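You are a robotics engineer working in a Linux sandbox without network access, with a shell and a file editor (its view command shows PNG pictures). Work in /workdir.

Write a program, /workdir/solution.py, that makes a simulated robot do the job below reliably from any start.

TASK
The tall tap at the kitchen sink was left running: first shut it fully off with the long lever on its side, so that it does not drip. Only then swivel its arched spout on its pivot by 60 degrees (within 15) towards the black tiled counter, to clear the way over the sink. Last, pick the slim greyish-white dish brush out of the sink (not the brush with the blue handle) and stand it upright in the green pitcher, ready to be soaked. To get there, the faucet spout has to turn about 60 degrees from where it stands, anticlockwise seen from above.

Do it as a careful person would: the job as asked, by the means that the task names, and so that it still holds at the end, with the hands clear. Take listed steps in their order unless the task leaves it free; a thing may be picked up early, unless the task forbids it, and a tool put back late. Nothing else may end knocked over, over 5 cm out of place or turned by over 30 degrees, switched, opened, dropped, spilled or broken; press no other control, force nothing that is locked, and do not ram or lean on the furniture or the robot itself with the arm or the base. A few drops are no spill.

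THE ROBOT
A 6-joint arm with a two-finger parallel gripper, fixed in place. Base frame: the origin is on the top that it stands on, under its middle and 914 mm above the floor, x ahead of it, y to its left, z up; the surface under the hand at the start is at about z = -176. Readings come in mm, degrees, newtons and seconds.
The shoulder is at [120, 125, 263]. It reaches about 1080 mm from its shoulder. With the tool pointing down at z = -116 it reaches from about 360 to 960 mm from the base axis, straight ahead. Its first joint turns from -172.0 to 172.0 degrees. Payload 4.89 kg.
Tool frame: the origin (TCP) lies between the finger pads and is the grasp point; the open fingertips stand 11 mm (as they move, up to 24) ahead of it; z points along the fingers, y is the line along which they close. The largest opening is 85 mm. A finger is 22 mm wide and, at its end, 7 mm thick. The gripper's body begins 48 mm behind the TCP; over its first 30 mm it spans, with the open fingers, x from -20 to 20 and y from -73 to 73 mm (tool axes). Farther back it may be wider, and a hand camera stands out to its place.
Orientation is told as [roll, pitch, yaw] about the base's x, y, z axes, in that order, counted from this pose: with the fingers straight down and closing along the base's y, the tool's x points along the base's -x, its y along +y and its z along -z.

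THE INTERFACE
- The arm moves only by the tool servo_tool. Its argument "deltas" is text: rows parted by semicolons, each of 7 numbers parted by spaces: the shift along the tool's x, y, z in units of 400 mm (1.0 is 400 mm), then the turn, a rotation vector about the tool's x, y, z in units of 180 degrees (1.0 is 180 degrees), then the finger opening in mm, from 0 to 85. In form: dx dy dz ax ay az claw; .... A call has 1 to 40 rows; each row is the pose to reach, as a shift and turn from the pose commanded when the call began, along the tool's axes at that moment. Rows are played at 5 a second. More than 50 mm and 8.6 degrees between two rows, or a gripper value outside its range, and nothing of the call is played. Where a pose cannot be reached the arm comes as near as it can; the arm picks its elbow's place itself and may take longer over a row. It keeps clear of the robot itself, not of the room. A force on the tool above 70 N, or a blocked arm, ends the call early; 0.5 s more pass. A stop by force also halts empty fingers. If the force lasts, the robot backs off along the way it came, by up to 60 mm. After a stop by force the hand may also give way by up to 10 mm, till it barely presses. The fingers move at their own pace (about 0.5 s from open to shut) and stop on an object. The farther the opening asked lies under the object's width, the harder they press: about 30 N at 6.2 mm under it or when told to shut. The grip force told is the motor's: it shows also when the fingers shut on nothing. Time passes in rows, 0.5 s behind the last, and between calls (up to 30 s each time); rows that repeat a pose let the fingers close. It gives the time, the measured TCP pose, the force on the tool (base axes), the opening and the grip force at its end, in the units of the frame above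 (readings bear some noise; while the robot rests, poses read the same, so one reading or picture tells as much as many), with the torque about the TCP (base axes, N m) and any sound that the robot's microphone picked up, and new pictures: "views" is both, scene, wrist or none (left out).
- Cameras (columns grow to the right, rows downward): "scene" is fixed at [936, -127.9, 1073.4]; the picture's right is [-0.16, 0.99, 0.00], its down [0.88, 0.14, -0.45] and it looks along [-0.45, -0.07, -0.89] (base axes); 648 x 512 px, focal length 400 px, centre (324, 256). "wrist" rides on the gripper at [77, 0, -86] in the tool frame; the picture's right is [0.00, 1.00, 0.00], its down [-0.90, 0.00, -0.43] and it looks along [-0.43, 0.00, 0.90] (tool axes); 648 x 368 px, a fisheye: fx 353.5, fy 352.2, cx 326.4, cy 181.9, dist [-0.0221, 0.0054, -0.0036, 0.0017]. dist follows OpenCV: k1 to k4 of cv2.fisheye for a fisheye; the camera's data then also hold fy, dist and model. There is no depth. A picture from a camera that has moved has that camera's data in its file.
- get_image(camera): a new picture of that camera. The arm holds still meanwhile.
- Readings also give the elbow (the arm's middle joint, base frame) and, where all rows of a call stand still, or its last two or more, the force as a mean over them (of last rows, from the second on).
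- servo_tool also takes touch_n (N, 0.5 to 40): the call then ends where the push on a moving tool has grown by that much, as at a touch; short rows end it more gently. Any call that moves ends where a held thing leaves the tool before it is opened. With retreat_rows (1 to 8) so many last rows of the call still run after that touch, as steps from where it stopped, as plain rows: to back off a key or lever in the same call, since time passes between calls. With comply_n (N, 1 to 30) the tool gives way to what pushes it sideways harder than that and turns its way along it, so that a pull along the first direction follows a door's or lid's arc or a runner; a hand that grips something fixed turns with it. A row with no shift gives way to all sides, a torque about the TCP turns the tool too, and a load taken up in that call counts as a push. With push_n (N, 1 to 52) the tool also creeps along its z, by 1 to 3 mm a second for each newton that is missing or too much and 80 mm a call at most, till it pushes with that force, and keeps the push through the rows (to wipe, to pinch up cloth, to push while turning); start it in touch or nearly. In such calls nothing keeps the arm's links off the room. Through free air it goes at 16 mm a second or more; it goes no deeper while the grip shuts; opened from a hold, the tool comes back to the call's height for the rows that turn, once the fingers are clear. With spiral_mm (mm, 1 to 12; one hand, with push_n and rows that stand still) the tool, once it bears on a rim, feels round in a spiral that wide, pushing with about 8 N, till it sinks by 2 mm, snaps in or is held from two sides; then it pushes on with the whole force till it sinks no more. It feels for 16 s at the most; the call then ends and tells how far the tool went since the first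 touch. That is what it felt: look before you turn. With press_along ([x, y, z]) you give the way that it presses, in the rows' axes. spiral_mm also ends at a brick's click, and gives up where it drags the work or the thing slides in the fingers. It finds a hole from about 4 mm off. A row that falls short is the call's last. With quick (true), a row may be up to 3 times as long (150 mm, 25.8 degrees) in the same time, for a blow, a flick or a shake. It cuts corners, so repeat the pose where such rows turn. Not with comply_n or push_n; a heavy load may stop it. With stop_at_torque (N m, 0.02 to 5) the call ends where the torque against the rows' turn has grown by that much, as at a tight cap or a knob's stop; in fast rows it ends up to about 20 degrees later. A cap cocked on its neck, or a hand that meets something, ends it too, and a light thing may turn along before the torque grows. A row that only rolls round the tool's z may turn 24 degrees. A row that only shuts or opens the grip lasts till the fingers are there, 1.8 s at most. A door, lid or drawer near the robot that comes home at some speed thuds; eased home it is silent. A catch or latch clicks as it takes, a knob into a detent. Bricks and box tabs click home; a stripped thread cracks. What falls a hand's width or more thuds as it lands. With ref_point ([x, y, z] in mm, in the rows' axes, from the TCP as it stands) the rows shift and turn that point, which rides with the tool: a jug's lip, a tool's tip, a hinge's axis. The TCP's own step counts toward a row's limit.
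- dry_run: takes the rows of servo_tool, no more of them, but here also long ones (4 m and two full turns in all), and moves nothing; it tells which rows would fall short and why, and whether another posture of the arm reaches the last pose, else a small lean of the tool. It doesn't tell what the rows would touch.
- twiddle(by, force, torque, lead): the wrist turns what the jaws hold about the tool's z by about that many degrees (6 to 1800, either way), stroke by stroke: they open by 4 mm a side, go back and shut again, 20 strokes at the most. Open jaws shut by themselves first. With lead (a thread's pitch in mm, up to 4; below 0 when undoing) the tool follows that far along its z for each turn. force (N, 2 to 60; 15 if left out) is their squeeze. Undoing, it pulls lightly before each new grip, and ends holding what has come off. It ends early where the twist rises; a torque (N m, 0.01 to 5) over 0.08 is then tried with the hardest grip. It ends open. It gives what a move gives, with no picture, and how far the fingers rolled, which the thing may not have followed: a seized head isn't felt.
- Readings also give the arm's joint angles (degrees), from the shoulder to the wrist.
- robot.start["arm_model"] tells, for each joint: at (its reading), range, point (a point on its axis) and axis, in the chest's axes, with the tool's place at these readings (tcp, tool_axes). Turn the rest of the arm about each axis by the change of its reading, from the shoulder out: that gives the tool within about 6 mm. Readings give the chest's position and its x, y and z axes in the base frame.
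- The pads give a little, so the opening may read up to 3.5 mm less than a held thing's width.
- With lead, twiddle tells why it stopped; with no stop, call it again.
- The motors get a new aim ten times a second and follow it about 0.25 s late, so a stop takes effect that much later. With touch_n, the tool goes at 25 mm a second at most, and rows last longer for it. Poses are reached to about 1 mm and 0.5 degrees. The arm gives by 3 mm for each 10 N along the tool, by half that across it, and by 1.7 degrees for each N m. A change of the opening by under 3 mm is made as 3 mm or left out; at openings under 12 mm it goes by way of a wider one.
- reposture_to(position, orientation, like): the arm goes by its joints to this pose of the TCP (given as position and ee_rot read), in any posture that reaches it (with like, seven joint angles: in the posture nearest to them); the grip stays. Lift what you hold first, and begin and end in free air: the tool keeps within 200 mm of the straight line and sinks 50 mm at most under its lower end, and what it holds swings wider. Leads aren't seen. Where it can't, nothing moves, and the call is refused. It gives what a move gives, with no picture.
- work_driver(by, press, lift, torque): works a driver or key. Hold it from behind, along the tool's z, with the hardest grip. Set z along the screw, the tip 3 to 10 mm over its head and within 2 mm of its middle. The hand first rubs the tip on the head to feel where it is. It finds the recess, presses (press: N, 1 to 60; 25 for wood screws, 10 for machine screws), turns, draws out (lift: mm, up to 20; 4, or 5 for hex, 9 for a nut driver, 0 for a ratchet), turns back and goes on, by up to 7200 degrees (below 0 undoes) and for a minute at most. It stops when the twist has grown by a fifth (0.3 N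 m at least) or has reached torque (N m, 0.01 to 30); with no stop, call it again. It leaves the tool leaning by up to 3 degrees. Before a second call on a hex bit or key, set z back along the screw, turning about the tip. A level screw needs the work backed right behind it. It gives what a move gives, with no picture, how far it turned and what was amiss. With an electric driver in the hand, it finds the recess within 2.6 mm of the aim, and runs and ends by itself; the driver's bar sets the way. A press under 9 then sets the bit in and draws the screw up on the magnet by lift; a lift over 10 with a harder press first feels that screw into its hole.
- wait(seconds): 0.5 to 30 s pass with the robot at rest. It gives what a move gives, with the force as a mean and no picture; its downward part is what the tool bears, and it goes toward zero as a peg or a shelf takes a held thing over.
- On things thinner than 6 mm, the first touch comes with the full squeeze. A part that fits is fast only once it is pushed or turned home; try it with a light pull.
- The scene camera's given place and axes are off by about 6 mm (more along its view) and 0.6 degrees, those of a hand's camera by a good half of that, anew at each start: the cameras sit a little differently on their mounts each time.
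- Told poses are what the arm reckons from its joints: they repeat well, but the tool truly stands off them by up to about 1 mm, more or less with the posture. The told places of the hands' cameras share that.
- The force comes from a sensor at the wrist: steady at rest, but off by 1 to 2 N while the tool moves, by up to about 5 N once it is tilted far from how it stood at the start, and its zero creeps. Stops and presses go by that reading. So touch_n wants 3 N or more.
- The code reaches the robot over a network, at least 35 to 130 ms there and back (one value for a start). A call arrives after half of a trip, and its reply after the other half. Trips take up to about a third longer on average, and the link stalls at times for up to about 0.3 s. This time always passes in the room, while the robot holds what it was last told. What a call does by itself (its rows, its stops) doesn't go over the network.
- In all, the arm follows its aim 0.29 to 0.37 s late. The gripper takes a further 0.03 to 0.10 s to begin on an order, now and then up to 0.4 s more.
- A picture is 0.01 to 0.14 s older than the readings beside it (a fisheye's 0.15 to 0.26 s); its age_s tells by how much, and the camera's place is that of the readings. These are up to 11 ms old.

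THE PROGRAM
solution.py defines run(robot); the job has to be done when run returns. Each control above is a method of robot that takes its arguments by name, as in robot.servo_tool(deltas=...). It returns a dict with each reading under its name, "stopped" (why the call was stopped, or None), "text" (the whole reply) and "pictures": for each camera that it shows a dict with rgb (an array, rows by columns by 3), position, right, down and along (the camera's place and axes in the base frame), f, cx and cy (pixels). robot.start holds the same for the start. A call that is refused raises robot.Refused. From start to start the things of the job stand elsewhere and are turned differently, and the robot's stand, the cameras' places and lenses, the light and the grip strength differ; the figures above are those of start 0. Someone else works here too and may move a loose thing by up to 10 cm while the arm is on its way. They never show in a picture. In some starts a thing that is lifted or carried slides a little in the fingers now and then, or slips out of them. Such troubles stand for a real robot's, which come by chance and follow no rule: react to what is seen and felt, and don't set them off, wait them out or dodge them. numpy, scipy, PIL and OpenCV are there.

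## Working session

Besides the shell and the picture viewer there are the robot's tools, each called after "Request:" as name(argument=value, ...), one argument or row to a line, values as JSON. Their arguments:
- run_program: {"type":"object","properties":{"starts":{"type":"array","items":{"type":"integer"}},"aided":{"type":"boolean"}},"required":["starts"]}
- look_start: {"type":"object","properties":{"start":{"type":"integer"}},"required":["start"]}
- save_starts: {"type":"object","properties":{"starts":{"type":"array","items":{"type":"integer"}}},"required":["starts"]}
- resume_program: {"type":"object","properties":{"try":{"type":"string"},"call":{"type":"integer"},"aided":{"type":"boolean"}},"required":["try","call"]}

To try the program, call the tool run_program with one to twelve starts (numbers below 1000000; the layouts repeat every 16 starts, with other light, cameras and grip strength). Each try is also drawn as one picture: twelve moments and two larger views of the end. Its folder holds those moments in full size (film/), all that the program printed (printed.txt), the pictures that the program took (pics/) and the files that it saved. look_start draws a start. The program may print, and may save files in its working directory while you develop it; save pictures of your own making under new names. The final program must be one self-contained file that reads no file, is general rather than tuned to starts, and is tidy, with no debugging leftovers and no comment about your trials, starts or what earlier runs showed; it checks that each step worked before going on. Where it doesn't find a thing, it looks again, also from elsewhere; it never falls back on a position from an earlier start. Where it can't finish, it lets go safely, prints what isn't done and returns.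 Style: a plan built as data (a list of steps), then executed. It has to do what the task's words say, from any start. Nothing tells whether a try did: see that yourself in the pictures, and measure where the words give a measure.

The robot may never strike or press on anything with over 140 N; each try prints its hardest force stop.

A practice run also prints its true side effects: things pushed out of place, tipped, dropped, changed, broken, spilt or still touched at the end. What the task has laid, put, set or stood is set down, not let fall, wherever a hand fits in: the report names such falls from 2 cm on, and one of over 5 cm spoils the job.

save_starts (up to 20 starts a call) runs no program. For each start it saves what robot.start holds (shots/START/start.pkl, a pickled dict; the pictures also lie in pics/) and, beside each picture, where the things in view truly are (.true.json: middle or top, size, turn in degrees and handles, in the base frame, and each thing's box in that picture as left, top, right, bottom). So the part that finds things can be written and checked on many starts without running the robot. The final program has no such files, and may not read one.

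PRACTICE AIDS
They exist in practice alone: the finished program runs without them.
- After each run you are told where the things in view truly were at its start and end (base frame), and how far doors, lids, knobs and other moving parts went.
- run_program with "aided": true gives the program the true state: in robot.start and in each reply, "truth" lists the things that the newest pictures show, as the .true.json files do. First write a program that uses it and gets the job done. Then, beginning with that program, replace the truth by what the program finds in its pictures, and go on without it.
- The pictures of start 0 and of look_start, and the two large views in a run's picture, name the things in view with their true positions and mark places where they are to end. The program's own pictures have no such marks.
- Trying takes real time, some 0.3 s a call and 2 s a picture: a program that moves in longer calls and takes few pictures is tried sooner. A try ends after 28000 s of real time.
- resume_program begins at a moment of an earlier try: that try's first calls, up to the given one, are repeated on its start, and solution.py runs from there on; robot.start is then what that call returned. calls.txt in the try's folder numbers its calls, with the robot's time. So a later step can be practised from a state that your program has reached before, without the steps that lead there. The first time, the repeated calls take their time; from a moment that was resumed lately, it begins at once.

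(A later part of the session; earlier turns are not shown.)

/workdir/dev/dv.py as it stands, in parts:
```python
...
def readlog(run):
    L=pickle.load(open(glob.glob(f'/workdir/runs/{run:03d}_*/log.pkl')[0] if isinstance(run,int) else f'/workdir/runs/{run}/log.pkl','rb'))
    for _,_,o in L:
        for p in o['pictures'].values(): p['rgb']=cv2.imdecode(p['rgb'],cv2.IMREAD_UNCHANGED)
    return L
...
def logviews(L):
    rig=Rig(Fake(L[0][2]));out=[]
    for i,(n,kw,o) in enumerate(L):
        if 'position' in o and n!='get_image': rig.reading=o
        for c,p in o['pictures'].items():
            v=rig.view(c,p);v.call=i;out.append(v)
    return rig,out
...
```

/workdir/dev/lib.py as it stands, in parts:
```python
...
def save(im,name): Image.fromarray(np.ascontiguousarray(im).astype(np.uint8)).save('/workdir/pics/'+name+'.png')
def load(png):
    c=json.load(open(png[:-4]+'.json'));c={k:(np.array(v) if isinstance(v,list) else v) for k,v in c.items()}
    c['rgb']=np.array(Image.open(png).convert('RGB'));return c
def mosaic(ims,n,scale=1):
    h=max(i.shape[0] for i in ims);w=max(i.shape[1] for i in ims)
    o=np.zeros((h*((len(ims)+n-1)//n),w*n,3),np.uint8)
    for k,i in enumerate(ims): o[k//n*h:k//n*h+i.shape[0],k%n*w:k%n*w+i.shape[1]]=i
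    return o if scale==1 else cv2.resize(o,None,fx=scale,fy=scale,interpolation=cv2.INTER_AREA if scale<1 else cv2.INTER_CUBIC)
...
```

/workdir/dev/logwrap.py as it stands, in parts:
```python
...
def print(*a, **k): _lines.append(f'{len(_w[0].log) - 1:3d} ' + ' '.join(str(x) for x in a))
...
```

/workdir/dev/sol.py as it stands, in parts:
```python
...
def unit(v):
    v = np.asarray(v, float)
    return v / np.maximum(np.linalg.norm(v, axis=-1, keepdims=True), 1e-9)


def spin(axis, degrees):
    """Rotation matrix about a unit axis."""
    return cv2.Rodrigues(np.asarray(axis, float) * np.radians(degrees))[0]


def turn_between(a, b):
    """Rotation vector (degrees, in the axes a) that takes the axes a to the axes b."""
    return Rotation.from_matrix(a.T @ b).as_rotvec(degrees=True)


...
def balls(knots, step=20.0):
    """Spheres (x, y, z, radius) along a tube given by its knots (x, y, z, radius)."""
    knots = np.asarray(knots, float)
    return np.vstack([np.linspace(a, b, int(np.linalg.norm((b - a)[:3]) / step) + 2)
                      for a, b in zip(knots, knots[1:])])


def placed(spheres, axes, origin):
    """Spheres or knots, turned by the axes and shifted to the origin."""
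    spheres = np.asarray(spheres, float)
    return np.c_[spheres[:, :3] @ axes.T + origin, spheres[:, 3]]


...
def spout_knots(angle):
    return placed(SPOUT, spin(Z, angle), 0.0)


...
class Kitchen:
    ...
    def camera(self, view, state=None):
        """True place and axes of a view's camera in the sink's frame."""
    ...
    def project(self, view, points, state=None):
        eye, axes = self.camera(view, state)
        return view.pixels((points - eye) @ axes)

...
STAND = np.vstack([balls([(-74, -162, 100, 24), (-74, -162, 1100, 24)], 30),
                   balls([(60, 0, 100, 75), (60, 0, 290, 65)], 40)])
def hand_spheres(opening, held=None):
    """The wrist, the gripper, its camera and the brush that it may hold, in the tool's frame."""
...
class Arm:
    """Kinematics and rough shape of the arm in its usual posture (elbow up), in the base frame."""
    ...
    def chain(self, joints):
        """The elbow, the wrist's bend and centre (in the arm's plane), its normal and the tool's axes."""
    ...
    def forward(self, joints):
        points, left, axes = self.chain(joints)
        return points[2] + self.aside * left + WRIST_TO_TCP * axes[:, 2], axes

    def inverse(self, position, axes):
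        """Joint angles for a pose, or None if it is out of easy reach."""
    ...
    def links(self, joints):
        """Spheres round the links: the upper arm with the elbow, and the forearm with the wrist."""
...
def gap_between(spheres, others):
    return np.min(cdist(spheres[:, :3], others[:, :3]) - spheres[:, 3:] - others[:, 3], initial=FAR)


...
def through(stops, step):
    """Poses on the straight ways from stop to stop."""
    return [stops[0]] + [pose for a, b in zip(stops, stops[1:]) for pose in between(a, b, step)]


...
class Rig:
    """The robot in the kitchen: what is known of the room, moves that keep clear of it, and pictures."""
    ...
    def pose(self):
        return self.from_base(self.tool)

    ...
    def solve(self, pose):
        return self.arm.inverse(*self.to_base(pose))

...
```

```bash
cd /workdir/dev; cat > t1.py <<'E'
from dv import *
L=readlog('011_start19');rig,V=logviews(L)
print(open('/workdir/runs/011_start19/notes.txt').read()[-1500:])
m=re.search(r'fit \S+ \[(.*)\]',open('/workdir/runs/011_start19/notes.txt').read()).group(1)
rig.kitchen.state=np.array(m.split(),float);rig.kitchen.state[4:6]=0,58
origin,frame=rig.kitchen.frame()
for i in range(54,70):
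    n,kw,o=L[i]
    if n=='get_image':continue
    rig.reading=o
    up,lo=(placed(p,frame.T,-frame.T@origin) for p in rig.arm.links(rig.joints))
    sp=balls(spout_knots(58),5)
    print(i,n,rig.pose[0],rig.pose[1][:,2]*100,rig.joints,o['wrist_force'],'gap',gap_between(up,sp).round(),gap_between(lo,sp).round())
L=readlog('011_start21')
for i in (26,33,40): print(L[i][2]['joint angles'],L[i][2]['position'],L[i][2]['ee_rot'],L[i][2]['elbow'])
print(L[0][2]['arm_model'])
E
python t1.py
```

```text
t 20 
  8 roomiest 9 
 16 roomiest 24 
 19 lever 0.0 0.29
 19 done: shut the tap with its lever
 19 roomiest 49 (30, 0)
 19 roomiest 10 
 25 roomiest 3 
 28 spout 57.5 0.32
 28 done: swivel the spout by 60 degrees
 28 roomiest 141 
 31 brush 1.02 [  90.5  334.  -173.7] [ -0.  -99.9   3.3] next 0.51
 31 pitcher 0.87 [227. 221.   0.]
 31 roomiest 191 
 34 pitcher 0.82 [226. 221.   0.]
 34 done: find the brush and the pitcher
 34 roomiest 14 (45, 15, 0)
 34 roomiest 12 
 37 lying 0.96 0.87 [0.] [0.] -2.0
 40 lying 0.92 0.82 [0.8] [0.5] -0.5
 43 floor False True [-0.  -0.2  0. ]
 49 held 0.98 [18.] [0.] [0.5]
 49 done: pick up the brush
 49 roomiest 1 
 52 pitcher 0.78 [279. 180.   0.]
 52 roomiest 28 (-15, 8)
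 52 roomiest 4 
 55 held 1.00 [21.] [-0.2] [0.]
 55 roomiest 30 (-15, 8)
 55 roomiest 6 
 59 seated [-11.5   4.1   2.6]
 61 mouth 1.00 104
 61 done: set the brush down in the pitcher
 64 !! ['the forearm leant on something, up to 37 N', 'hardest press of base, trunk or arm so far: 37 N']
 65 !! ['the forearm leant on something, up to 13 N', 'hardest press of base, trunk or arm so far: 37 N']
 66 !! ['the forearm leant on something, up to 18 N', 'hardest press of base, trunk or arm so far: 37 N']
 66 roomiest 6 
 67 !! ['the forearm leant on something, up to 19 N', 'hardest press of base, trunk or arm so far: 37 N']
 68 !! ['hardest press of base, trunk or arm so far: 37 N']
 69 pitcher 0.73 [281. 180.   0.]
 69 stands 0.155
 69 done: leave the brush standing in the pitcher

54 wait [287.5 168.7 286.4] [ 86.9 -23.  -43.8] [-26.6  44.5  87.6 195.6  79.3  -5.5] [0.9, 2.4, -0.6] gap 213.0 40.0
56 servo_tool [288.4 168.8 286.8] [ 84.6 -22.  -48.5] [-26.6  43.4  86.9 190.8  79.4  -5.6] [1.3, 2.1, -0.6] gap 221.0 40.0
57 servo_tool [277.3 171.8  91.6] [ 84.6 -22.  -48.5] [-26.7  62.6  86.4 209.4  79.2  -5.7] [0.9, 1.8, 0.1] gap 91.0 32.0
58 servo_tool [276.  172.2  77.3] [ 84.6 -22.  -48.5] [-26.8  64.2  86.  210.5  79.2  -5.7] [1.1, 1.9, -0.3] gap 81.0 31.0
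59 servo_tool [276.3 172.3  68.1] [ 84.7 -22.1 -48.3] [-26.7  65.3  85.4 211.2  79.2  -5.7] [1.3, 1.9, 0.7] gap 75.0 32.0
60 wait [276.3 172.3  68.1] [ 84.7 -22.1 -48.3] [-26.7  65.3  85.4 211.2  79.2  -5.7] [1.4, 1.8, 0.4] gap 75.0 32.0
62 servo_tool [276.3 172.3  68.1] [ 84.7 -22.1 -48.3] [-26.7  65.3  85.4 211.2  79.2  -5.7] [1.2, 1.9, 0.4] gap 75.0 32.0
63 servo_tool [217.1 188.3 102. ] [ 84.7 -22.1 -48.3] [-28.   57.4  99.  216.8  78.1  -6.3] [1.5, 1.9, -0.2] gap 120.0 18.0
64 servo_tool [217.4 189.7 250.8] [ 84.6 -22.  -48.6] [-27.9  39.8 101.9 201.9  78.2  -6.3] [0.9, 1.8, 0.0] gap 245.0 26.0
65 wait [217.5 189.7 251.2] [ 84.6 -22.1 -48.5] [-27.9  39.7 101.9 202.   78.2  -6.3] [0.8, 1.9, -0.4] gap 245.0 26.0
66 servo_tool [217.1 188.7 251.3] [ 84.6 -21.9 -48.6] [-28.   39.7 101.9 201.8  78.1  -6.4] [1.0, 1.9, -0.5] gap 245.0 25.0
67 servo_tool [184.7 211.3 276. ] [ 29.3 -43.3 -85.3] [ -17.8   31.    87.7  144.5  108.7 -107.9] [0.9, 0.0, 0.1] gap 319.0 114.0
68 wait [184.7 211.2 276.1] [ 29.5 -43.1 -85.3] [ -17.9   31.    87.7  144.5  108.7 -107.8] [1.0, 0.0, 0.1] gap 319.0 113.0
[-55.4, 3.6, 0.0, 104.7, 117.3, 145.9, -96.6] [300.1, -464.4, 445.8] [-6.4, 56.1, 33.0] [80.9, -18.0, 687.0]
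[-54.9, 3.7, 0.0, 104.9, 117.6, 146.8, -97.8] [302.0, -463.4, 447.1] [-4.6, 57.1, 35.6] [81.2, -18.0, 687.0]
[-55.6, 3.4, 0.0, 105.1, 117.8, 145.7, -96.3] [298.2, -464.2, 444.9] [-7.3, 55.9, 31.9] [80.0, -17.1, 686.9]
{'at': [-18.54, -13.59, 0.0, 88.96, 75.36, 90.12, -18.74], 'range': [[-170.0, 170.0], [-95.0, 112.0], [0.0, 0.0], [2.0, 164.0], [-66.0, 273.0], [-170.0, 170.0], [-175.0, 175.0]], 'point': [[60.0, 0.0, 0.0], [103.9, 130.8, 0.0], [103.9, 130.8, 0.0], [-32.5, 38.4, 413.1], [327.1, -82.2, 512.2], [367.5, 38.2, 512.2], [462.2, 6.2, 412.2]], 'axis': [[0.0, 0.0, 1.0], [0.3179, 0.9481, 0.0], [0.0, 0.0, 0.0], [0.3179, 0.9481, 0.0], [-0.3179, -0.9481, 0.0], [-0.9481, 0.3179, 0.0001], [-0.0007, -0.0019, -1.0]], 'slides': [False, False, False, False, False, False, False], 'tcp': [462.1, 6.0, 270.1], 'tool_axes': [[-1.0, -0.0035, 0.0007], [-0.0035, 1.0, -0.0019], [-0.0007, -0.0019, -1.0]]}
```

View /workdir/runs/011_start19/film.png

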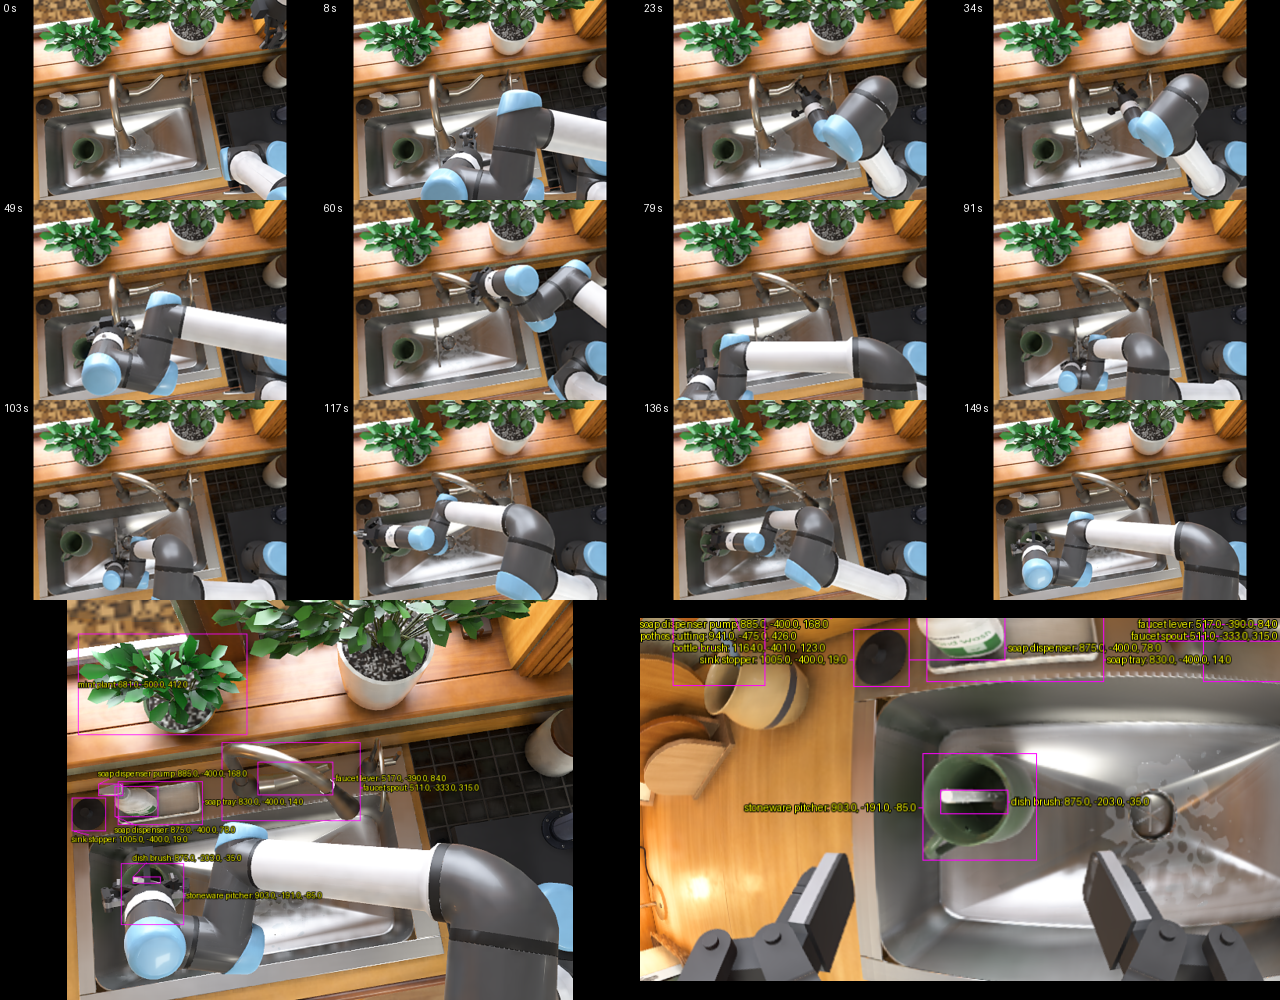

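```bash
cd /workdir/dev; cat > t1.py <<'E'
from dv import *
L=readlog('011_start19');rig,V=logviews(L)
m=re.search(r'fit \S+ \[(.*)\]',open('/workdir/runs/011_start19/notes.txt').read()).group(1)
rig.kitchen.state=np.array(m.split(),float);rig.kitchen.state[4:6]=0,58
origin,frame=rig.kitchen.frame()
P=[]
for i in (62,63,64):
    rig.reading=L[i][2];P.append(rig.pose)
for p in through(P,15):
    q=rig.solve(p)
    up,lo=(placed(x,frame.T,-frame.T@origin) for x in rig.arm.links(q))
    out=[]
    for a in (58,60):
        sp=balls(spout_knots(a),5)
        D=cdist(lo[:,:3],sp[:,:3])-lo[:,3:]-sp[:,3];i,j=np.unravel_index(D.argmin(),D.shape)
        out+=[D.min().round(),i,sp[j]]
    print(p[0],*out)
# overlay link spheres on scene pictures
ims=[]
for r in ('011_start19','011_start21'):
  L=readlog(r);rig,V=logviews(L)
  m=re.search(r'fit \S+ \[(.*)\]',open(f'/workdir/runs/{r}/notes.txt').read()).group(1)
  rig.kitchen.state=np.array(m.split(),float);k=rig.kitchen;origin,frame=k.frame()
  for v in V:
    if v.name!='scene':continue
    j=v.call
    while L[j][0]=='get_image': j-=1
    rig.reading=L[j][2]
    S=placed(np.vstack(rig.arm.links(rig.joints)),frame.T,-frame.T@origin)
    im=cv2.resize(v.rgb.astype(np.uint8),None,fx=1.5,fy=1.5);eye,ax=k.camera(v)
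    M=np.zeros(im.shape[:2],np.uint8)
    dirs=unit(np.random.randn(400,3))
    for s in S:
        uv=k.project(v,s[:3]+s[3]*dirs)*1.5
        cv2.fillConvexPoly(M,cv2.convexHull(np.int32(uv)),1)
    cv2.drawContours(im,cv2.findContours(M,cv2.RETR_LIST,cv2.CHAIN_APPROX_NONE)[0],-1,(255,0,0),1)
    ims.append(im)
lib.save(lib.mosaic(ims[:4],2),'links')
E
python t1.py
```

```text
[276.3 172.3  68.1] 31.0 7 [-183.   114.3  303.6   17. ] 39.0 7 [-186.9  107.9  303.6   17. ]
[264.5 175.5  74.9] 29.0 8 [-184.6  115.4  299.1   17.4] 36.0 8 [-188.6  108.9  299.1   17.4]
[252.6 178.7  81.7] 26.0 9 [-188.   117.4  290.2   18.3] 34.0 9 [-191.9  110.8  290.2   18.3]
[240.8 181.9  88.4] 24.0 10 [-191.3  119.5  281.2   19.2] 32.0 10 [-195.3  112.8  281.2   19.2]
[228.9 185.1  95.2] 21.0 10 [-189.6  118.5  285.7   18.8] 29.0 10 [-193.6  111.8  285.7   18.8]
[217.1 188.3 102. ] 18.0 11 [-192.9  120.5  276.7   19.6] 26.0 11 [-197.   113.7  276.7   19.6]
[217.1 188.5 116.9] 18.0 12 [-194.6  121.6  272.3   20.1] 26.0 12 [-197.   113.7  276.7   19.6]
[217.1 188.6 131.8] 19.0 12 [-189.6  118.5  285.7   18.8] 27.0 12 [-193.6  111.8  285.7   18.8]
[217.2 188.8 146.6] 20.0 13 [-191.3  119.5  281.2   19.2] 27.0 13 [-193.6  111.8  285.7   18.8]
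[217.2 188.9 161.5] 20.0 13 [-186.3  116.4  294.6   17.9] 28.0 13 [-190.2  109.8  294.6   17.9]
[217.2 189.  176.4] 21.0 14 [-186.3  116.4  294.6   17.9] 29.0 14 [-190.2  109.8  294.6   17.9]
[217.2 189.2 191.3] 22.0 14 [-183.   114.3  303.6   17. ] 29.0 14 [-186.9  107.9  303.6   17. ]
[217.3 189.3 206.2] 23.0 14 [-179.7  112.3  312.5   16.1] 31.0 14 [-183.5  105.9  312.5   16.1]
[217.3 189.5 221. ] 24.0 15 [-179.7  112.3  312.5   16.1] 31.0 15 [-183.5  105.9  312.5   16.1]
[217.3 189.6 235.9] 25.0 15 [-174.7  109.2  326.    14.8] 32.0 15 [-178.4  103.   326.    14.8]
[217.4 189.7 250.8] 26.0 16 [-174.7  109.2  326.    14.8] 33.0 16 [-178.4  103.   326.    14.8]
```

View /workdir/pics/links.png

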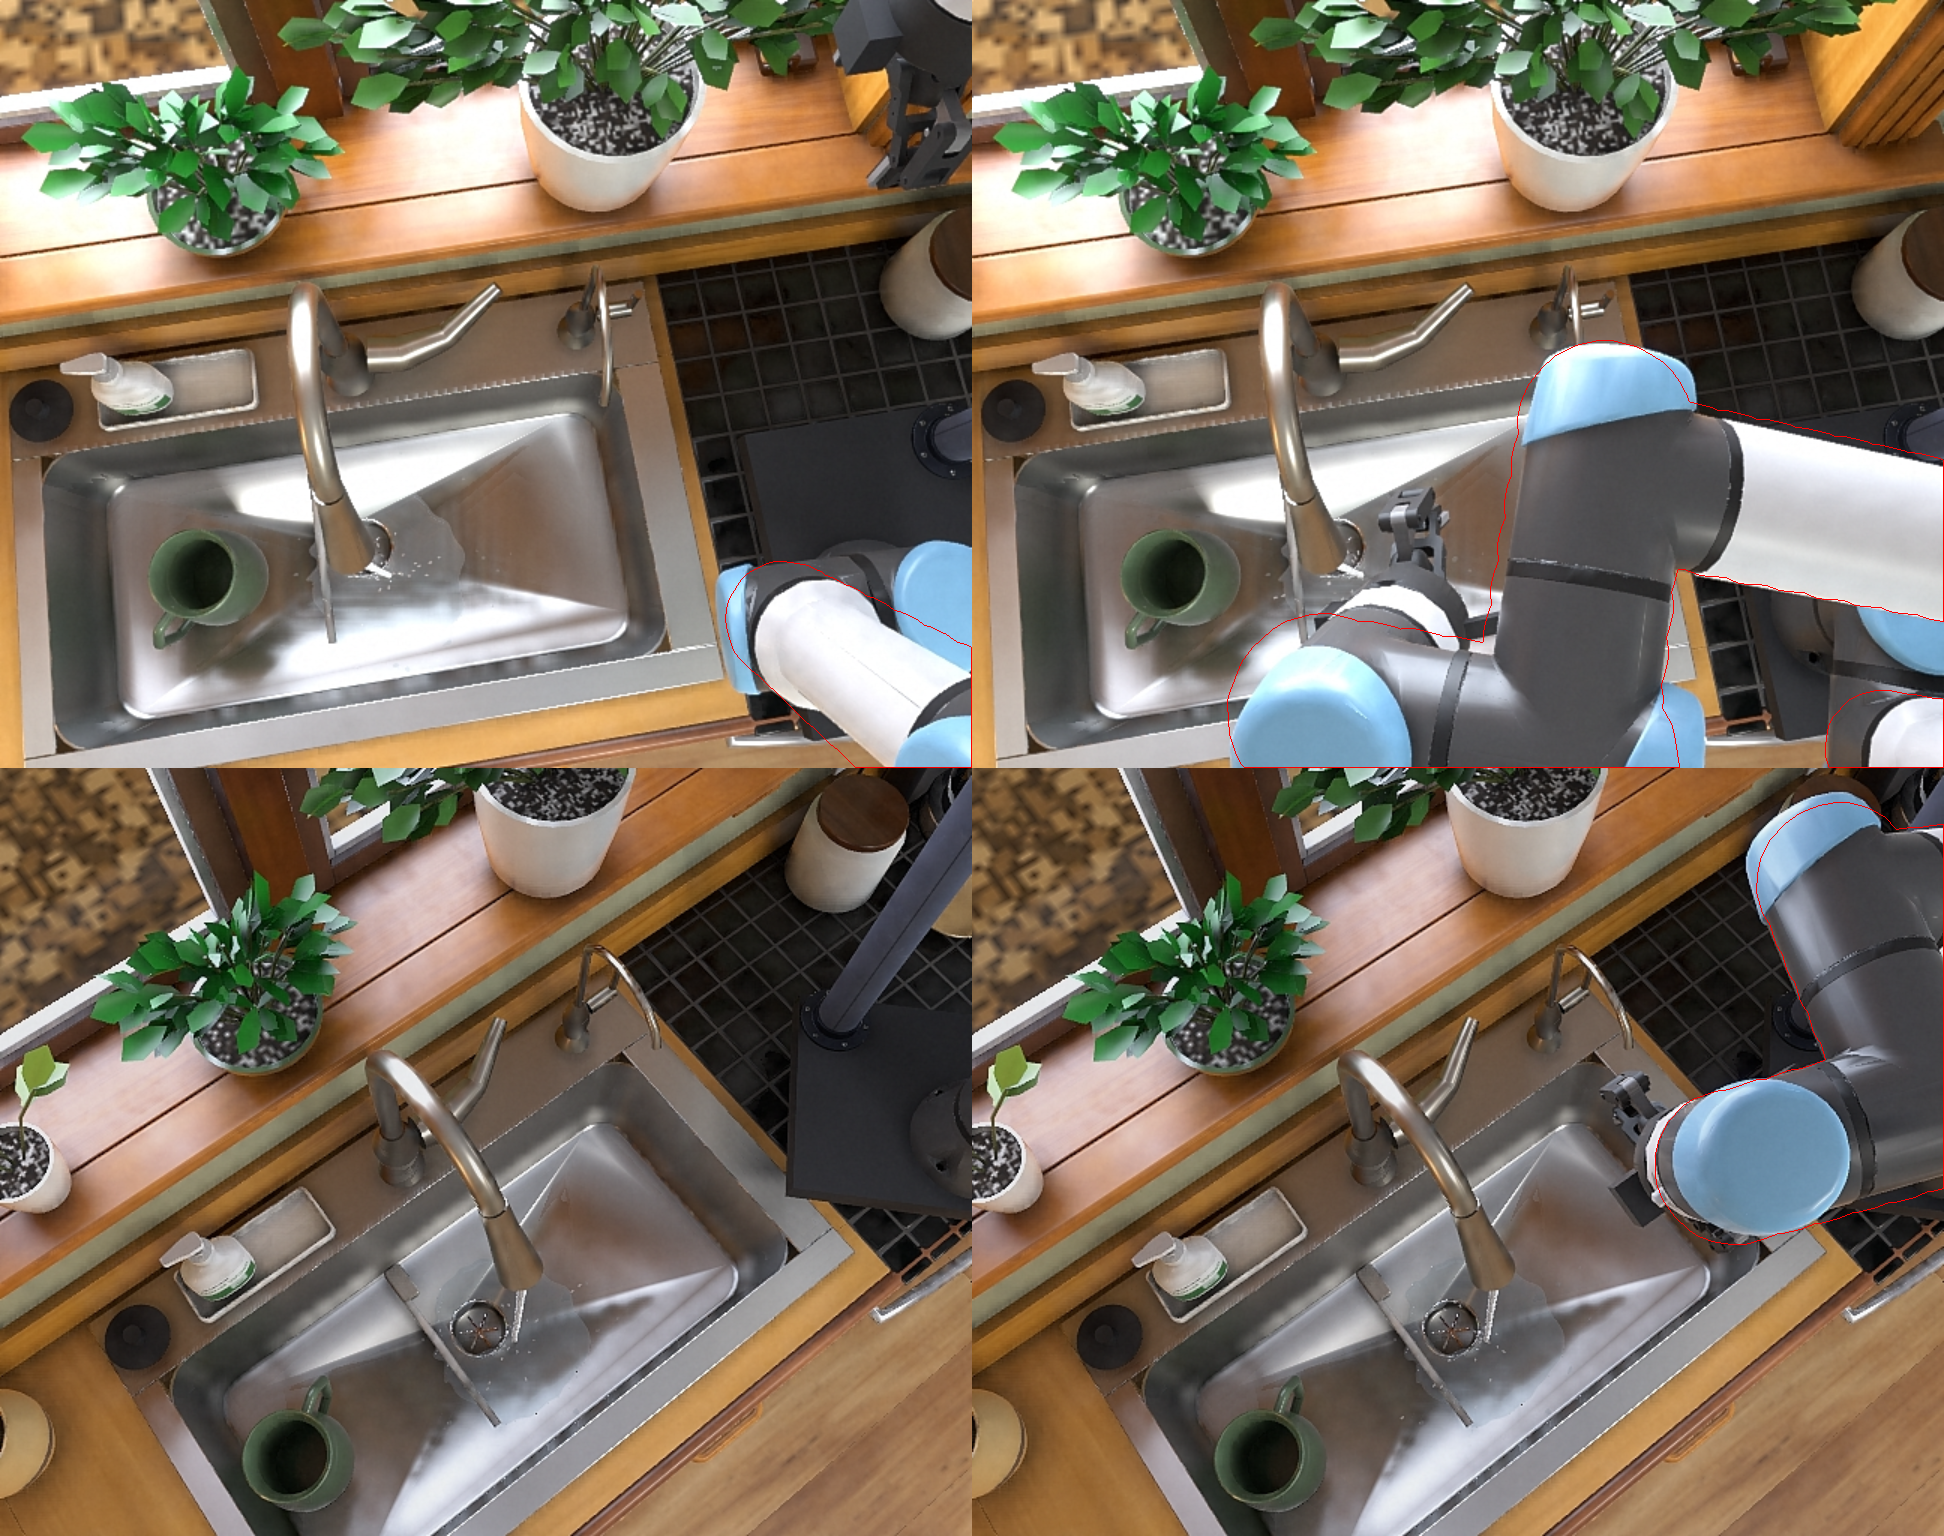

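```bash
cd /workdir/dev; cat > t1.py <<'E'
from dv import *
L=readlog('011_start19');rig,V=logviews(L)
m=re.search(r'fit \S+ \[(.*)\]',open('/workdir/runs/011_start19/notes.txt').read()).group(1)
rig.kitchen.state=np.array(m.split(),float);rig.kitchen.state[4:6]=0,58
origin,frame=rig.kitchen.frame();print(rig.kitchen.state)
for i in (54,57,59,63,64,65,66):
    rig.reading=L[i][2]
    pts,left,ax=rig.arm.chain(rig.joints)
    pts=(pts-origin)@frame;left=left@frame
    e,b,c=pts;d=unit(b-e);up=np.cross(d,left)
    print(i,'elbow',e,'bend',b,'centre',c,left*100, 'read elbow',np.array(L[i][2]['elbow'])-origin)
    for a in (58,60):
        S=spout_knots(a)
        print('    ',a,' '.join('(%d %d %d)'%tuple(x) for x in np.c_[(S[:,:3]-b)@d,(S[:,:3]-b)@left,(S[:,:3]-b)@up][1:]))
print(L[64][2]['text'])
E
python t1.py; ls ../runs/011_start19/film; cat ../runs/011_start19/printed.txt
```

```text
[ 609.9 -388.7    0.5    0.2    0.    58.    -2.3    1.     1.5    0.    -0.2    0.1   -2.6   -0.8   15.5    0.4    0.4   -0.4]
54 elbow [-282.7  256.2  565.6] bend [-23.1 125.1 302.8] centre [ 16.7 105.  392.3] [45.1 89.3  0. ] read elbow [-280.   261.7  565.6]
     58 (62 -101 45) (42 -100 62) (19 -100 74) (-5 -98 79) (-30 -97 79) (-55 -94 72) (-77 -92 59) (-96 -90 42) (-110 -88 20) (-118 -86 -3) (-119 -84 -29) (-115 -83 -54) (-77 -78 -165)
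     60 (62 -101 45) (42 -101 62) (19 -100 74) (-5 -99 79) (-30 -98 79) (-55 -97 72) (-78 -95 59) (-96 -94 41) (-110 -93 20) (-118 -91 -4) (-120 -90 -29) (-115 -90 -55) (-78 -87 -166)
57 elbow [-212.1  219.8  458.1] bend [-32.  128.5 122.1] centre [ 12.  106.1 209. ] [45.2 89.2  0. ] read elbow [-209.9  224.7  458.6]
     58 (-103 -100 163) (-127 -99 173) (-152 -98 178) (-178 -97 176) (-202 -95 168) (-224 -93 154) (-241 -91 136) (-254 -89 113) (-261 -87 88) (-261 -85 63) (-255 -83 38) (-244 -82 15) (-176 -78 -79)
     60 (-103 -100 163) (-127 -99 173) (-152 -99 178) (-178 -98 176) (-202 -97 168) (-224 -96 154) (-242 -94 135) (-254 -93 113) (-261 -92 88) (-261 -91 62) (-256 -89 37) (-244 -89 14) (-176 -86 -80)
59 elbow [-204.2  215.8  440.1] bend [-33.2 129.   98.3] centre [ 10.7 106.8 185.2] [45.2 89.2  0. ] read elbow [-202.   220.8  439.6]
     58 (-128 -100 172) (-152 -99 182) (-177 -98 186) (-203 -97 183) (-227 -95 175) (-248 -93 160) (-265 -91 141) (-277 -89 118) (-283 -87 93) (-283 -85 68) (-277 -83 43) (-264 -82 20) (-193 -78 -72)
     60 (-128 -100 172) (-152 -99 182) (-177 -99 186) (-203 -98 183) (-227 -97 174) (-248 -96 160) (-266 -94 141) (-278 -93 118) (-284 -92 93) (-283 -91 67) (-277 -89 42) (-265 -89 20) (-194 -86 -72)
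63 elbow [-233.   221.3  491.5] bend [-94.7 147.2 132.3] centre [-51.2 123.9 219.2] [47.3 88.1  0. ] read elbow [-230.8  226.8  491.4]
     58 (-87 -84 205) (-112 -84 212) (-138 -84 213) (-163 -83 208) (-186 -81 197) (-206 -80 181) (-221 -78 160) (-231 -76 136) (-234 -75 111) (-231 -73 85) (-223 -72 61) (-208 -71 40) (-128 -68 -45)
     60 (-87 -84 205) (-112 -84 212) (-138 -84 213) (-163 -84 208) (-186 -83 197) (-206 -82 180) (-221 -81 160) (-231 -81 136) (-234 -80 110) (-232 -79 85) (-223 -79 61) (-208 -78 39) (-128 -77 -46)
64 elbow [-308.6  262.4  589. ] bend [-94.3 148.  281.4] centre [-50.5 124.6 368.1] [47.1 88.2  0. ] read elbow [-306.8  267.6  589.5]
     58 (84 -86 128) (62 -85 141) (37 -85 149) (11 -84 150) (-13 -82 145) (-36 -81 135) (-56 -79 118) (-72 -77 98) (-81 -76 74) (-85 -74 49) (-83 -73 23) (-74 -72 0) (-19 -69 -104)
     60 (84 -86 128) (62 -86 141) (37 -85 149) (11 -85 150) (-13 -84 145) (-36 -83 134) (-56 -82 118) (-72 -82 98) (-82 -81 74) (-85 -80 48) (-83 -79 23) (-74 -79 -1) (-19 -77 -104)
65 elbow [-309.1  262.7  589.5] bend [-94.3 148.  282.3] centre [-50.8 124.7 369.2] [47.1 88.2  0. ] read elbow [-306.8  267.6  589.5]
     58 (85 -86 127) (63 -85 141) (38 -85 148) (12 -84 150) (-12 -82 145) (-35 -81 134) (-55 -79 118) (-71 -77 97) (-81 -76 74) (-84 -74 48) (-82 -73 23) (-73 -72 -1) (-18 -69 -104)
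     60 (85 -86 127) (63 -86 141) (38 -85 148) (12 -85 150) (-12 -84 145) (-35 -83 134) (-55 -82 118) (-71 -82 97) (-81 -81 73) (-85 -80 48) (-82 -79 22) (-74 -79 -1) (-18 -77 -104)
66 elbow [-309.3  262.2  589.5] bend [-94.7 147.2 282.3] centre [-51.  123.7 369. ] [47.3 88.1  0. ] read elbow [-306.8  267.6  589.5]
     58 (85 -84 127) (63 -84 141) (38 -84 148) (12 -83 150) (-12 -81 145) (-35 -80 134) (-55 -78 118) (-71 -76 97) (-81 -75 74) (-84 -73 48) (-82 -72 23) (-73 -71 -1) (-18 -68 -104)
     60 (85 -84 127) (63 -84 141) (38 -84 148) (12 -84 150) (-12 -83 145) (-35 -82 134) (-55 -81 118) (-71 -81 97) (-81 -80 73) (-85 -79 48) (-82 -79 22) (-73 -78 -1) (-18 -77 -104)
t: 140.9
position: [826.6, -198.2, 251.3]
ee_rot: [0.6, -60.9, -15.1]
wrist_force: [0.9, 1.8, 0.0]
moment: [-0.18, 0.11, -0.28]
opening: 45.5
gripper_force: 0.0
joint angles: [-27.9, 39.8, 0.0, 101.9, 201.9, 78.2, -6.3]
elbow: [303.1, -121.1, 590.0]
joints allow a turn about the tool's z of: [180.0, -160.0]
the forearm leant on something, up to 37 N
chest position: [-0.0, -0.1, 263.0]
chest axes: [[1.0, 0.0, -0.0002], [0.0, 1.0, 0.0], [0.0002, 0.0, 1.0]]
hardest press of base, trunk or arm so far: 37 N
00_0s.png
01_8s.png
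02_23s.png
03_34s.png
04_49s.png
05_60s.png
06_79s.png
07_91s.png
08_103s.png
09_117s.png
10_136s.png
11_149s.png
```

```bash
cd /workdir/dev; cat > t1.py <<'E'
from dv import *
for r in sorted(os.listdir('/workdir/runs')) if (os:=__import__('os')) else 0:
    if r<'007':continue
    try:L=pickle.load(open(f'/workdir/runs/{r}/log.pkl','rb'))
    except Exception as e: print(r,e);continue
    arm=Arm(L[0][2]);out=[]
    for i,(n,kw,o) in enumerate(L):
        if n!='servo_tool':continue
        q=np.array(o['joint angles'])[Arm.MOVING];p,ax=arm.forward(q)
        H=hand_spheres(o['opening']);H=placed(H[H[:,2]>-160],ax,p);up,lo=arm.links(q)
        out.append((gap_between(H,np.vstack([up,lo[:28]])),i,q[4],gap_between(H,lo[:20]),gap_between(H,lo[20:28])))
    out=np.array(out);print(r,out[out[:,0].argmin()],out[:,2].min(),out[:,2].max(),[l for _,_,o in L for l in o['text'].split('\n') if 'leant' in l][:1])
E
python t1.py
```

```text
007_start0 [ 40.   21.  125.3  64.1  40. ] 76.8 125.3 []
007_start5 [ 38.6  21.  128.1  61.1  38.6] 85.3 128.1 []
008_start0 [ 39.6  17.  126.   63.3  39.6] 67.3 126.0 []
009_start1 [ 39.3  17.  126.8  62.5  39.3] 76.3 126.8 []
009_start2 [ 39.7  18.  126.   63.3  39.7] 75.6 126.0 []
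009_start3 [ 39.4  17.  126.7  62.5  39.4] 75.8 126.7 []
009_start4 [ 38.8  17.  127.7  61.5  38.8] 76.5 127.7 []
009_start6 [ 35.5  61.  134.5  54.6  35.5] 84.5 134.5 []
009_start7 [ 39.2  17.  126.9  62.5  39.2] 63.2 126.9 []
009_start8 [ 39.7  17.  126.1  63.3  39.7] 75.7 126.1 []
009_start9 [ 39.3  17.  126.8  62.5  39.3] 75.9 126.8 []
010_start10 [ 36.2  59.  133.4  55.8  36.2] 75.8 133.4 []
010_start11 [ 39.8  18.  125.5  63.9  39.8] 68.6 125.5 []
010_start12 [ 39.1  18.  127.2  62.2  39.1] 75.9 127.2 []
010_start13 [ 39.5  17.  126.3  63.1  39.5] 75.7 126.3 []
010_start14 [ 39.4  17.  126.4  62.9  39.4] 75.9 126.4 []
010_start15 [ 39.5  17.  126.3  63.   39.5] 70.6 126.3 []
010_start21 [ 38.5  17.  128.5  60.6  38.5] 85.6 128.5 []
010_start22 [ 49.6   1.   90.  101.9  49.6] 90.0 90.0 []
011_start12 [ 27.1  26.  150.6  37.8  27.1] 70.0 150.6 []
011_start19 [ 27.   26.  150.6  37.6  27. ] 75.5 150.6 ['the forearm leant on something, up to 37 N']
011_start21 [ 28.8  33.  146.8  41.5  28.8] 85.8 146.8 []
011_start22 [ 23.8  50.  130.2  25.4  23.8] 85.1 150.7 []
```

```bash
cd /workdir/dev; cat > t1.py <<'E'
from dv import *
for r,c in (('011_start21',26),('011_start19',26),('011_start22',50)):
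    L=readlog(r);rig,V=logviews(L);rig.reading=L[c-1][2];p,R=rig.tool;arm=rig.arm
    rows=np.array([[float(x) for x in r.split()] for r in L[c][1]['deltas'].split(';')])
    print(r,len(rows),L[0][2]['pictures']['scene']['position'])
    for k,row in enumerate(rows):
        cur=p+R@row[:3]*400,R@spin(row[3:6],180);q=arm.inverse(*cur)
        H=hand_spheres(row[6]);H=placed(H[H[:,2]>-160],cur[1],cur[0]);up,lo=arm.links(q)
        if k>len(rows)-8:print(k+1,cur[0],q,'self %.0f %.0f %.0f'%(gap_between(H,up),gap_between(H,lo[:20]),gap_between(H,lo[20:28])),'stand %.0f %.0f %.0f'%tuple(gap_between(x,STAND[:35]) for x in(H,up,lo)))
    print(L[c][2]['text'])
E
python t1.py
```

```text
011_start21 22 [ 564.1 -537.8 1230.1]
16 [ 262.9 -474.4  437.9] [-61.7   0.7 106.3 120.  137.9 -83.1] self 393 37 31 stand 378 124 138
17 [ 273.5 -471.5  440.1] [-59.8   1.5 105.9 119.3 140.5 -87.3] self 393 41 32 stand 382 122 141
18 [ 284.6 -468.4  442.7] [-57.8   2.4 105.5 118.5 143.  -91.4] self 394 45 31 stand 387 121 143
19 [ 296.2 -465.1  445.6] [-55.8   3.2 105.  117.7 145.5 -95.6] self 394 43 29 stand 393 121 145
20 [ 308.3 -461.4  448.8] [-53.8   4.1 104.6 116.9 148.1 -99.7] self 394 40 28 stand 400 121 147
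21 [ 320.9 -457.5  452.2] [ -51.9    4.9  104.2  116.1  150.6 -103.9] self 395 38 27 stand 408 121 148
22 [ 320.9 -457.5  452.2] [ -51.9    4.9  104.2  116.1  150.6 -103.9] self 395 38 27 stand 408 121 148
t: 67.8
position: [300.1, -464.4, 445.8]
ee_rot: [-6.4, 56.1, 33.0]
wrist_force: [-0.5, 3.4, -0.6]
moment: [-0.35, 0.02, 0.34]
opening: 85.1
gripper_force: 0.1
joint angles: [-55.4, 3.6, 0.0, 104.7, 117.3, 145.9, -96.6]
elbow: [80.9, -18.0, 687.0]
joints allow a turn about the tool's z of: [270.0, -80.0]
chest position: [0.0, -0.2, 262.9]
chest axes: [[1.0, 0.0002, 0.0], [-0.0002, 1.0, 0.0], [0.0, 0.0, 1.0]]
stops so far: 1
stopped in row 22: the arm was blocked (arm near the robot's body); the commanded pose is now the measured one
011_start19 27 [ 490.5  -49.5 1225.3]
21 [541.9   4.6 446.1] [  8.2   6.7  94.1  79.7 144.9 -67.2] self 357 12 6 stand 561 165 189
22 [549.   24.2 451.6] [ 11.2   7.9  93.1  77.8 147.9 -69. ] self 355 14 7 stand 572 174 198
23 [553.9  -5.6 449.5] [  7.8   6.6  96.   85.  148.6 -75.5] self 365 22 15 stand 566 164 188
24 [555.7 -35.8 449. ] [  4.5   5.3  98.9  92.2 149.4 -82. ] self 375 31 24 stand 559 155 180
25 [554.2 -66.  449.7] [  1.1   4.  101.7  99.3 150.1 -88.4] self 380 38 27 stand 549 147 172
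26 [549.3 -95.8 451.6] [ -2.2   2.7 104.5 106.3 150.8 -94.7] self 384 37 27 stand 539 139 164
27 [549.3 -95.8 451.6] [ -2.2   2.7 104.5 106.3 150.8 -94.7] self 384 37 27 stand 539 139 164
t: 70.8
position: [549.4, -96.7, 452.0]
ee_rot: [9.8, 60.1, 98.6]
wrist_force: [1.7, 0.1, -0.1]
moment: [-0.1, 0.16, -0.18]
opening: 85.3
gripper_force: 0.1
joint angles: [-2.3, 2.6, 0.0, 104.5, 106.5, 150.6, -94.8]
elbow: [80.0, 6.2, 688.1]
joints allow a turn about the tool's z of: [120.0, 0.0]
chest position: [-0.0, -0.1, 263.0]
chest axes: [[1.0, 0.0, 0.0], [0.0, 1.0, 0.0], [0.0, 0.0, 1.0]]Traceback (most recent call last):
  File "/workdir/dev/t1.py", line 3, in <module>
    L=readlog(r);rig,V=logviews(L);rig.reading=L[c-1][2];p,R=rig.tool;arm=rig.arm
                                                             ^^^^^^^^
  File "/workdir/dev/sol.py", line 757, in tool
    turn = Rotation.from_euler("xyz", self.reading["ee_rot"], degrees=True).as_matrix()
                                      ~~~~~~~~~~~~^^^^^^^^^^
KeyError: 'ee_rot'
```

View /workdir/runs/011_start21/film.png

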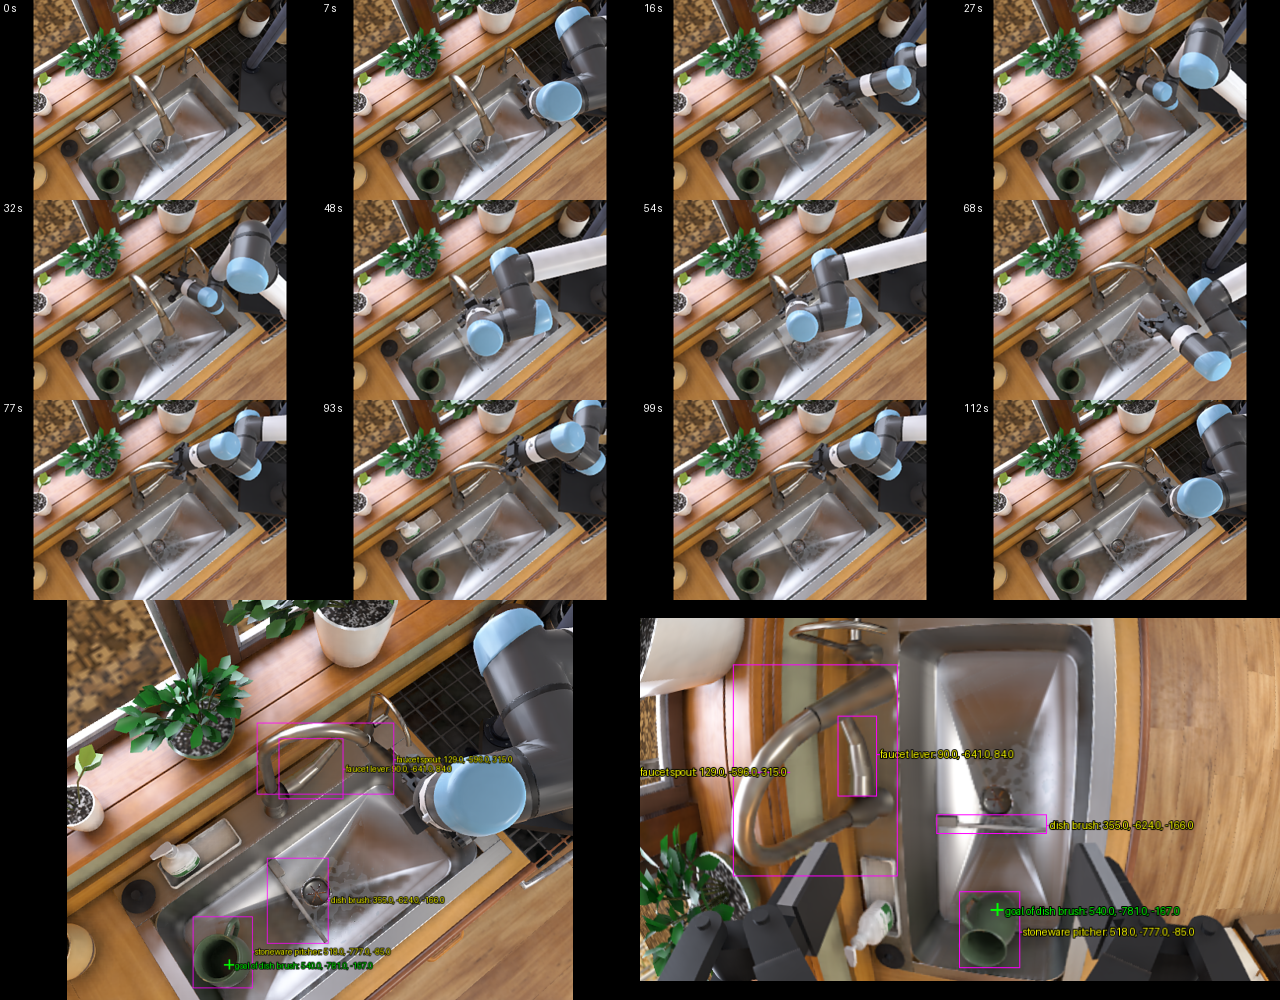

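```bash
cd /workdir/dev; cat sol.py > ../solution.py; cat >> ../solution.py <<'E'

def run(robot):
    import pickle
    rig=Rig(robot);p,R=rig.tool;arm=rig.arm;q0=rig.joints;out=[]
    def sweep(qs,op):
        lead=[q0+(qs[0]-q0)*t for t in (.25,.5,.75)]
        rows=[]
        for q in lead+list(qs):
            a,b=arm.forward(q);rows.append(np.r_[R.T@(a-p)/400,turn_between(R,b)/180,op])
        try: t=robot.dry_run(deltas="; ".join(" ".join(f"{v:.5f}" for v in r) for r in rows))['text']
        except robot.Refused as e: t='REF '+str(e)
        out.append((np.array(lead+list(qs)),op,t))
    for j4 in (50,80,115,160,200):
        for j6 in range(-165,166,30):
            sweep([np.array([0,15,85,j4,j5,j6],float) for j5 in np.arange(100,169,2)],85)
    for j5 in (60,90,120):
        for j6 in range(-165,166,55):
            sweep([np.array([0,15,85,j4,j5,j6],float) for j4 in np.arange(70,-60,-4)],85)
            sweep([np.array([0,15,85,j4,j5,j6],float) for j4 in np.arange(170,272,4)],85)
    pickle.dump(out,open('sweep.pkl','wb'));print(out[0][2]);print(out[25][2])
E
```

```text
(no output)
```

Request:
run_program(
  starts=[0],
)

```text
start 0: the program ran to its end; ended at 14 s after 102 calls; force stops 0; side effects: none; picture: runs/012_start0/film.png
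truly, at the start (base frame, mm): faucet lever middle [517.0, -396.0, 82.0], turned to 45.0 degrees (shut 0.0, open 45.0); faucet spout middle [610.0, -276.0, 315.0], turned to 0.0 degrees (shut 0.0, open 60.0); dish brush middle [692.0, -190.0, -166.0], turned -90.0 degrees; stoneware pitcher middle [848.0, -89.0, -85.0], turned -159.0 degrees
truly, at the end (base frame, mm): faucet lever middle [517.0, -396.0, 82.0], turned to 45.0 degrees (shut 0.0, open 45.0); faucet spout middle [610.0, -276.0, 315.0], turned to 0.0 degrees (shut 0.0, open 60.0); dish brush middle [692.0, -190.0, -166.0], turned -90.0 degrees; stoneware pitcher middle [848.0, -89.0, -85.0], turned -159.0 degrees
truly, parts that move: faucet lever turns from 0 (shut) to 45 (open) degrees: 45 at the start, 45 to 45 on the way, 45 at the end; faucet spout turns from 0 (shut) to 60 (open) degrees: 0 at the start, 0 to 0 on the way, 0 at the end
would fall short: row 15, 16, 17, 18, 19, 20, 21, 22, 23, 24, 25, 26, 27, 28, 29, 30, 31, 32, 33, 34, 35, 36, 37, 38 (row 15: joint 6 at its end (1 is at the shoulder); short by 1.0 mm and 20.0 degrees; another posture of the arm reaches the last pose)
would fall short: row 28, 29, 30, 31, 32, 33, 34, 35, 36, 37, 38 (row 28: the arm would meet the robot's body; short by 8.0 mm and 2.0 degrees; no clear posture reaches the last pose from here; it does with the tool turned by [8.0, -2.0, 13.0] degrees about the base axes)
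```

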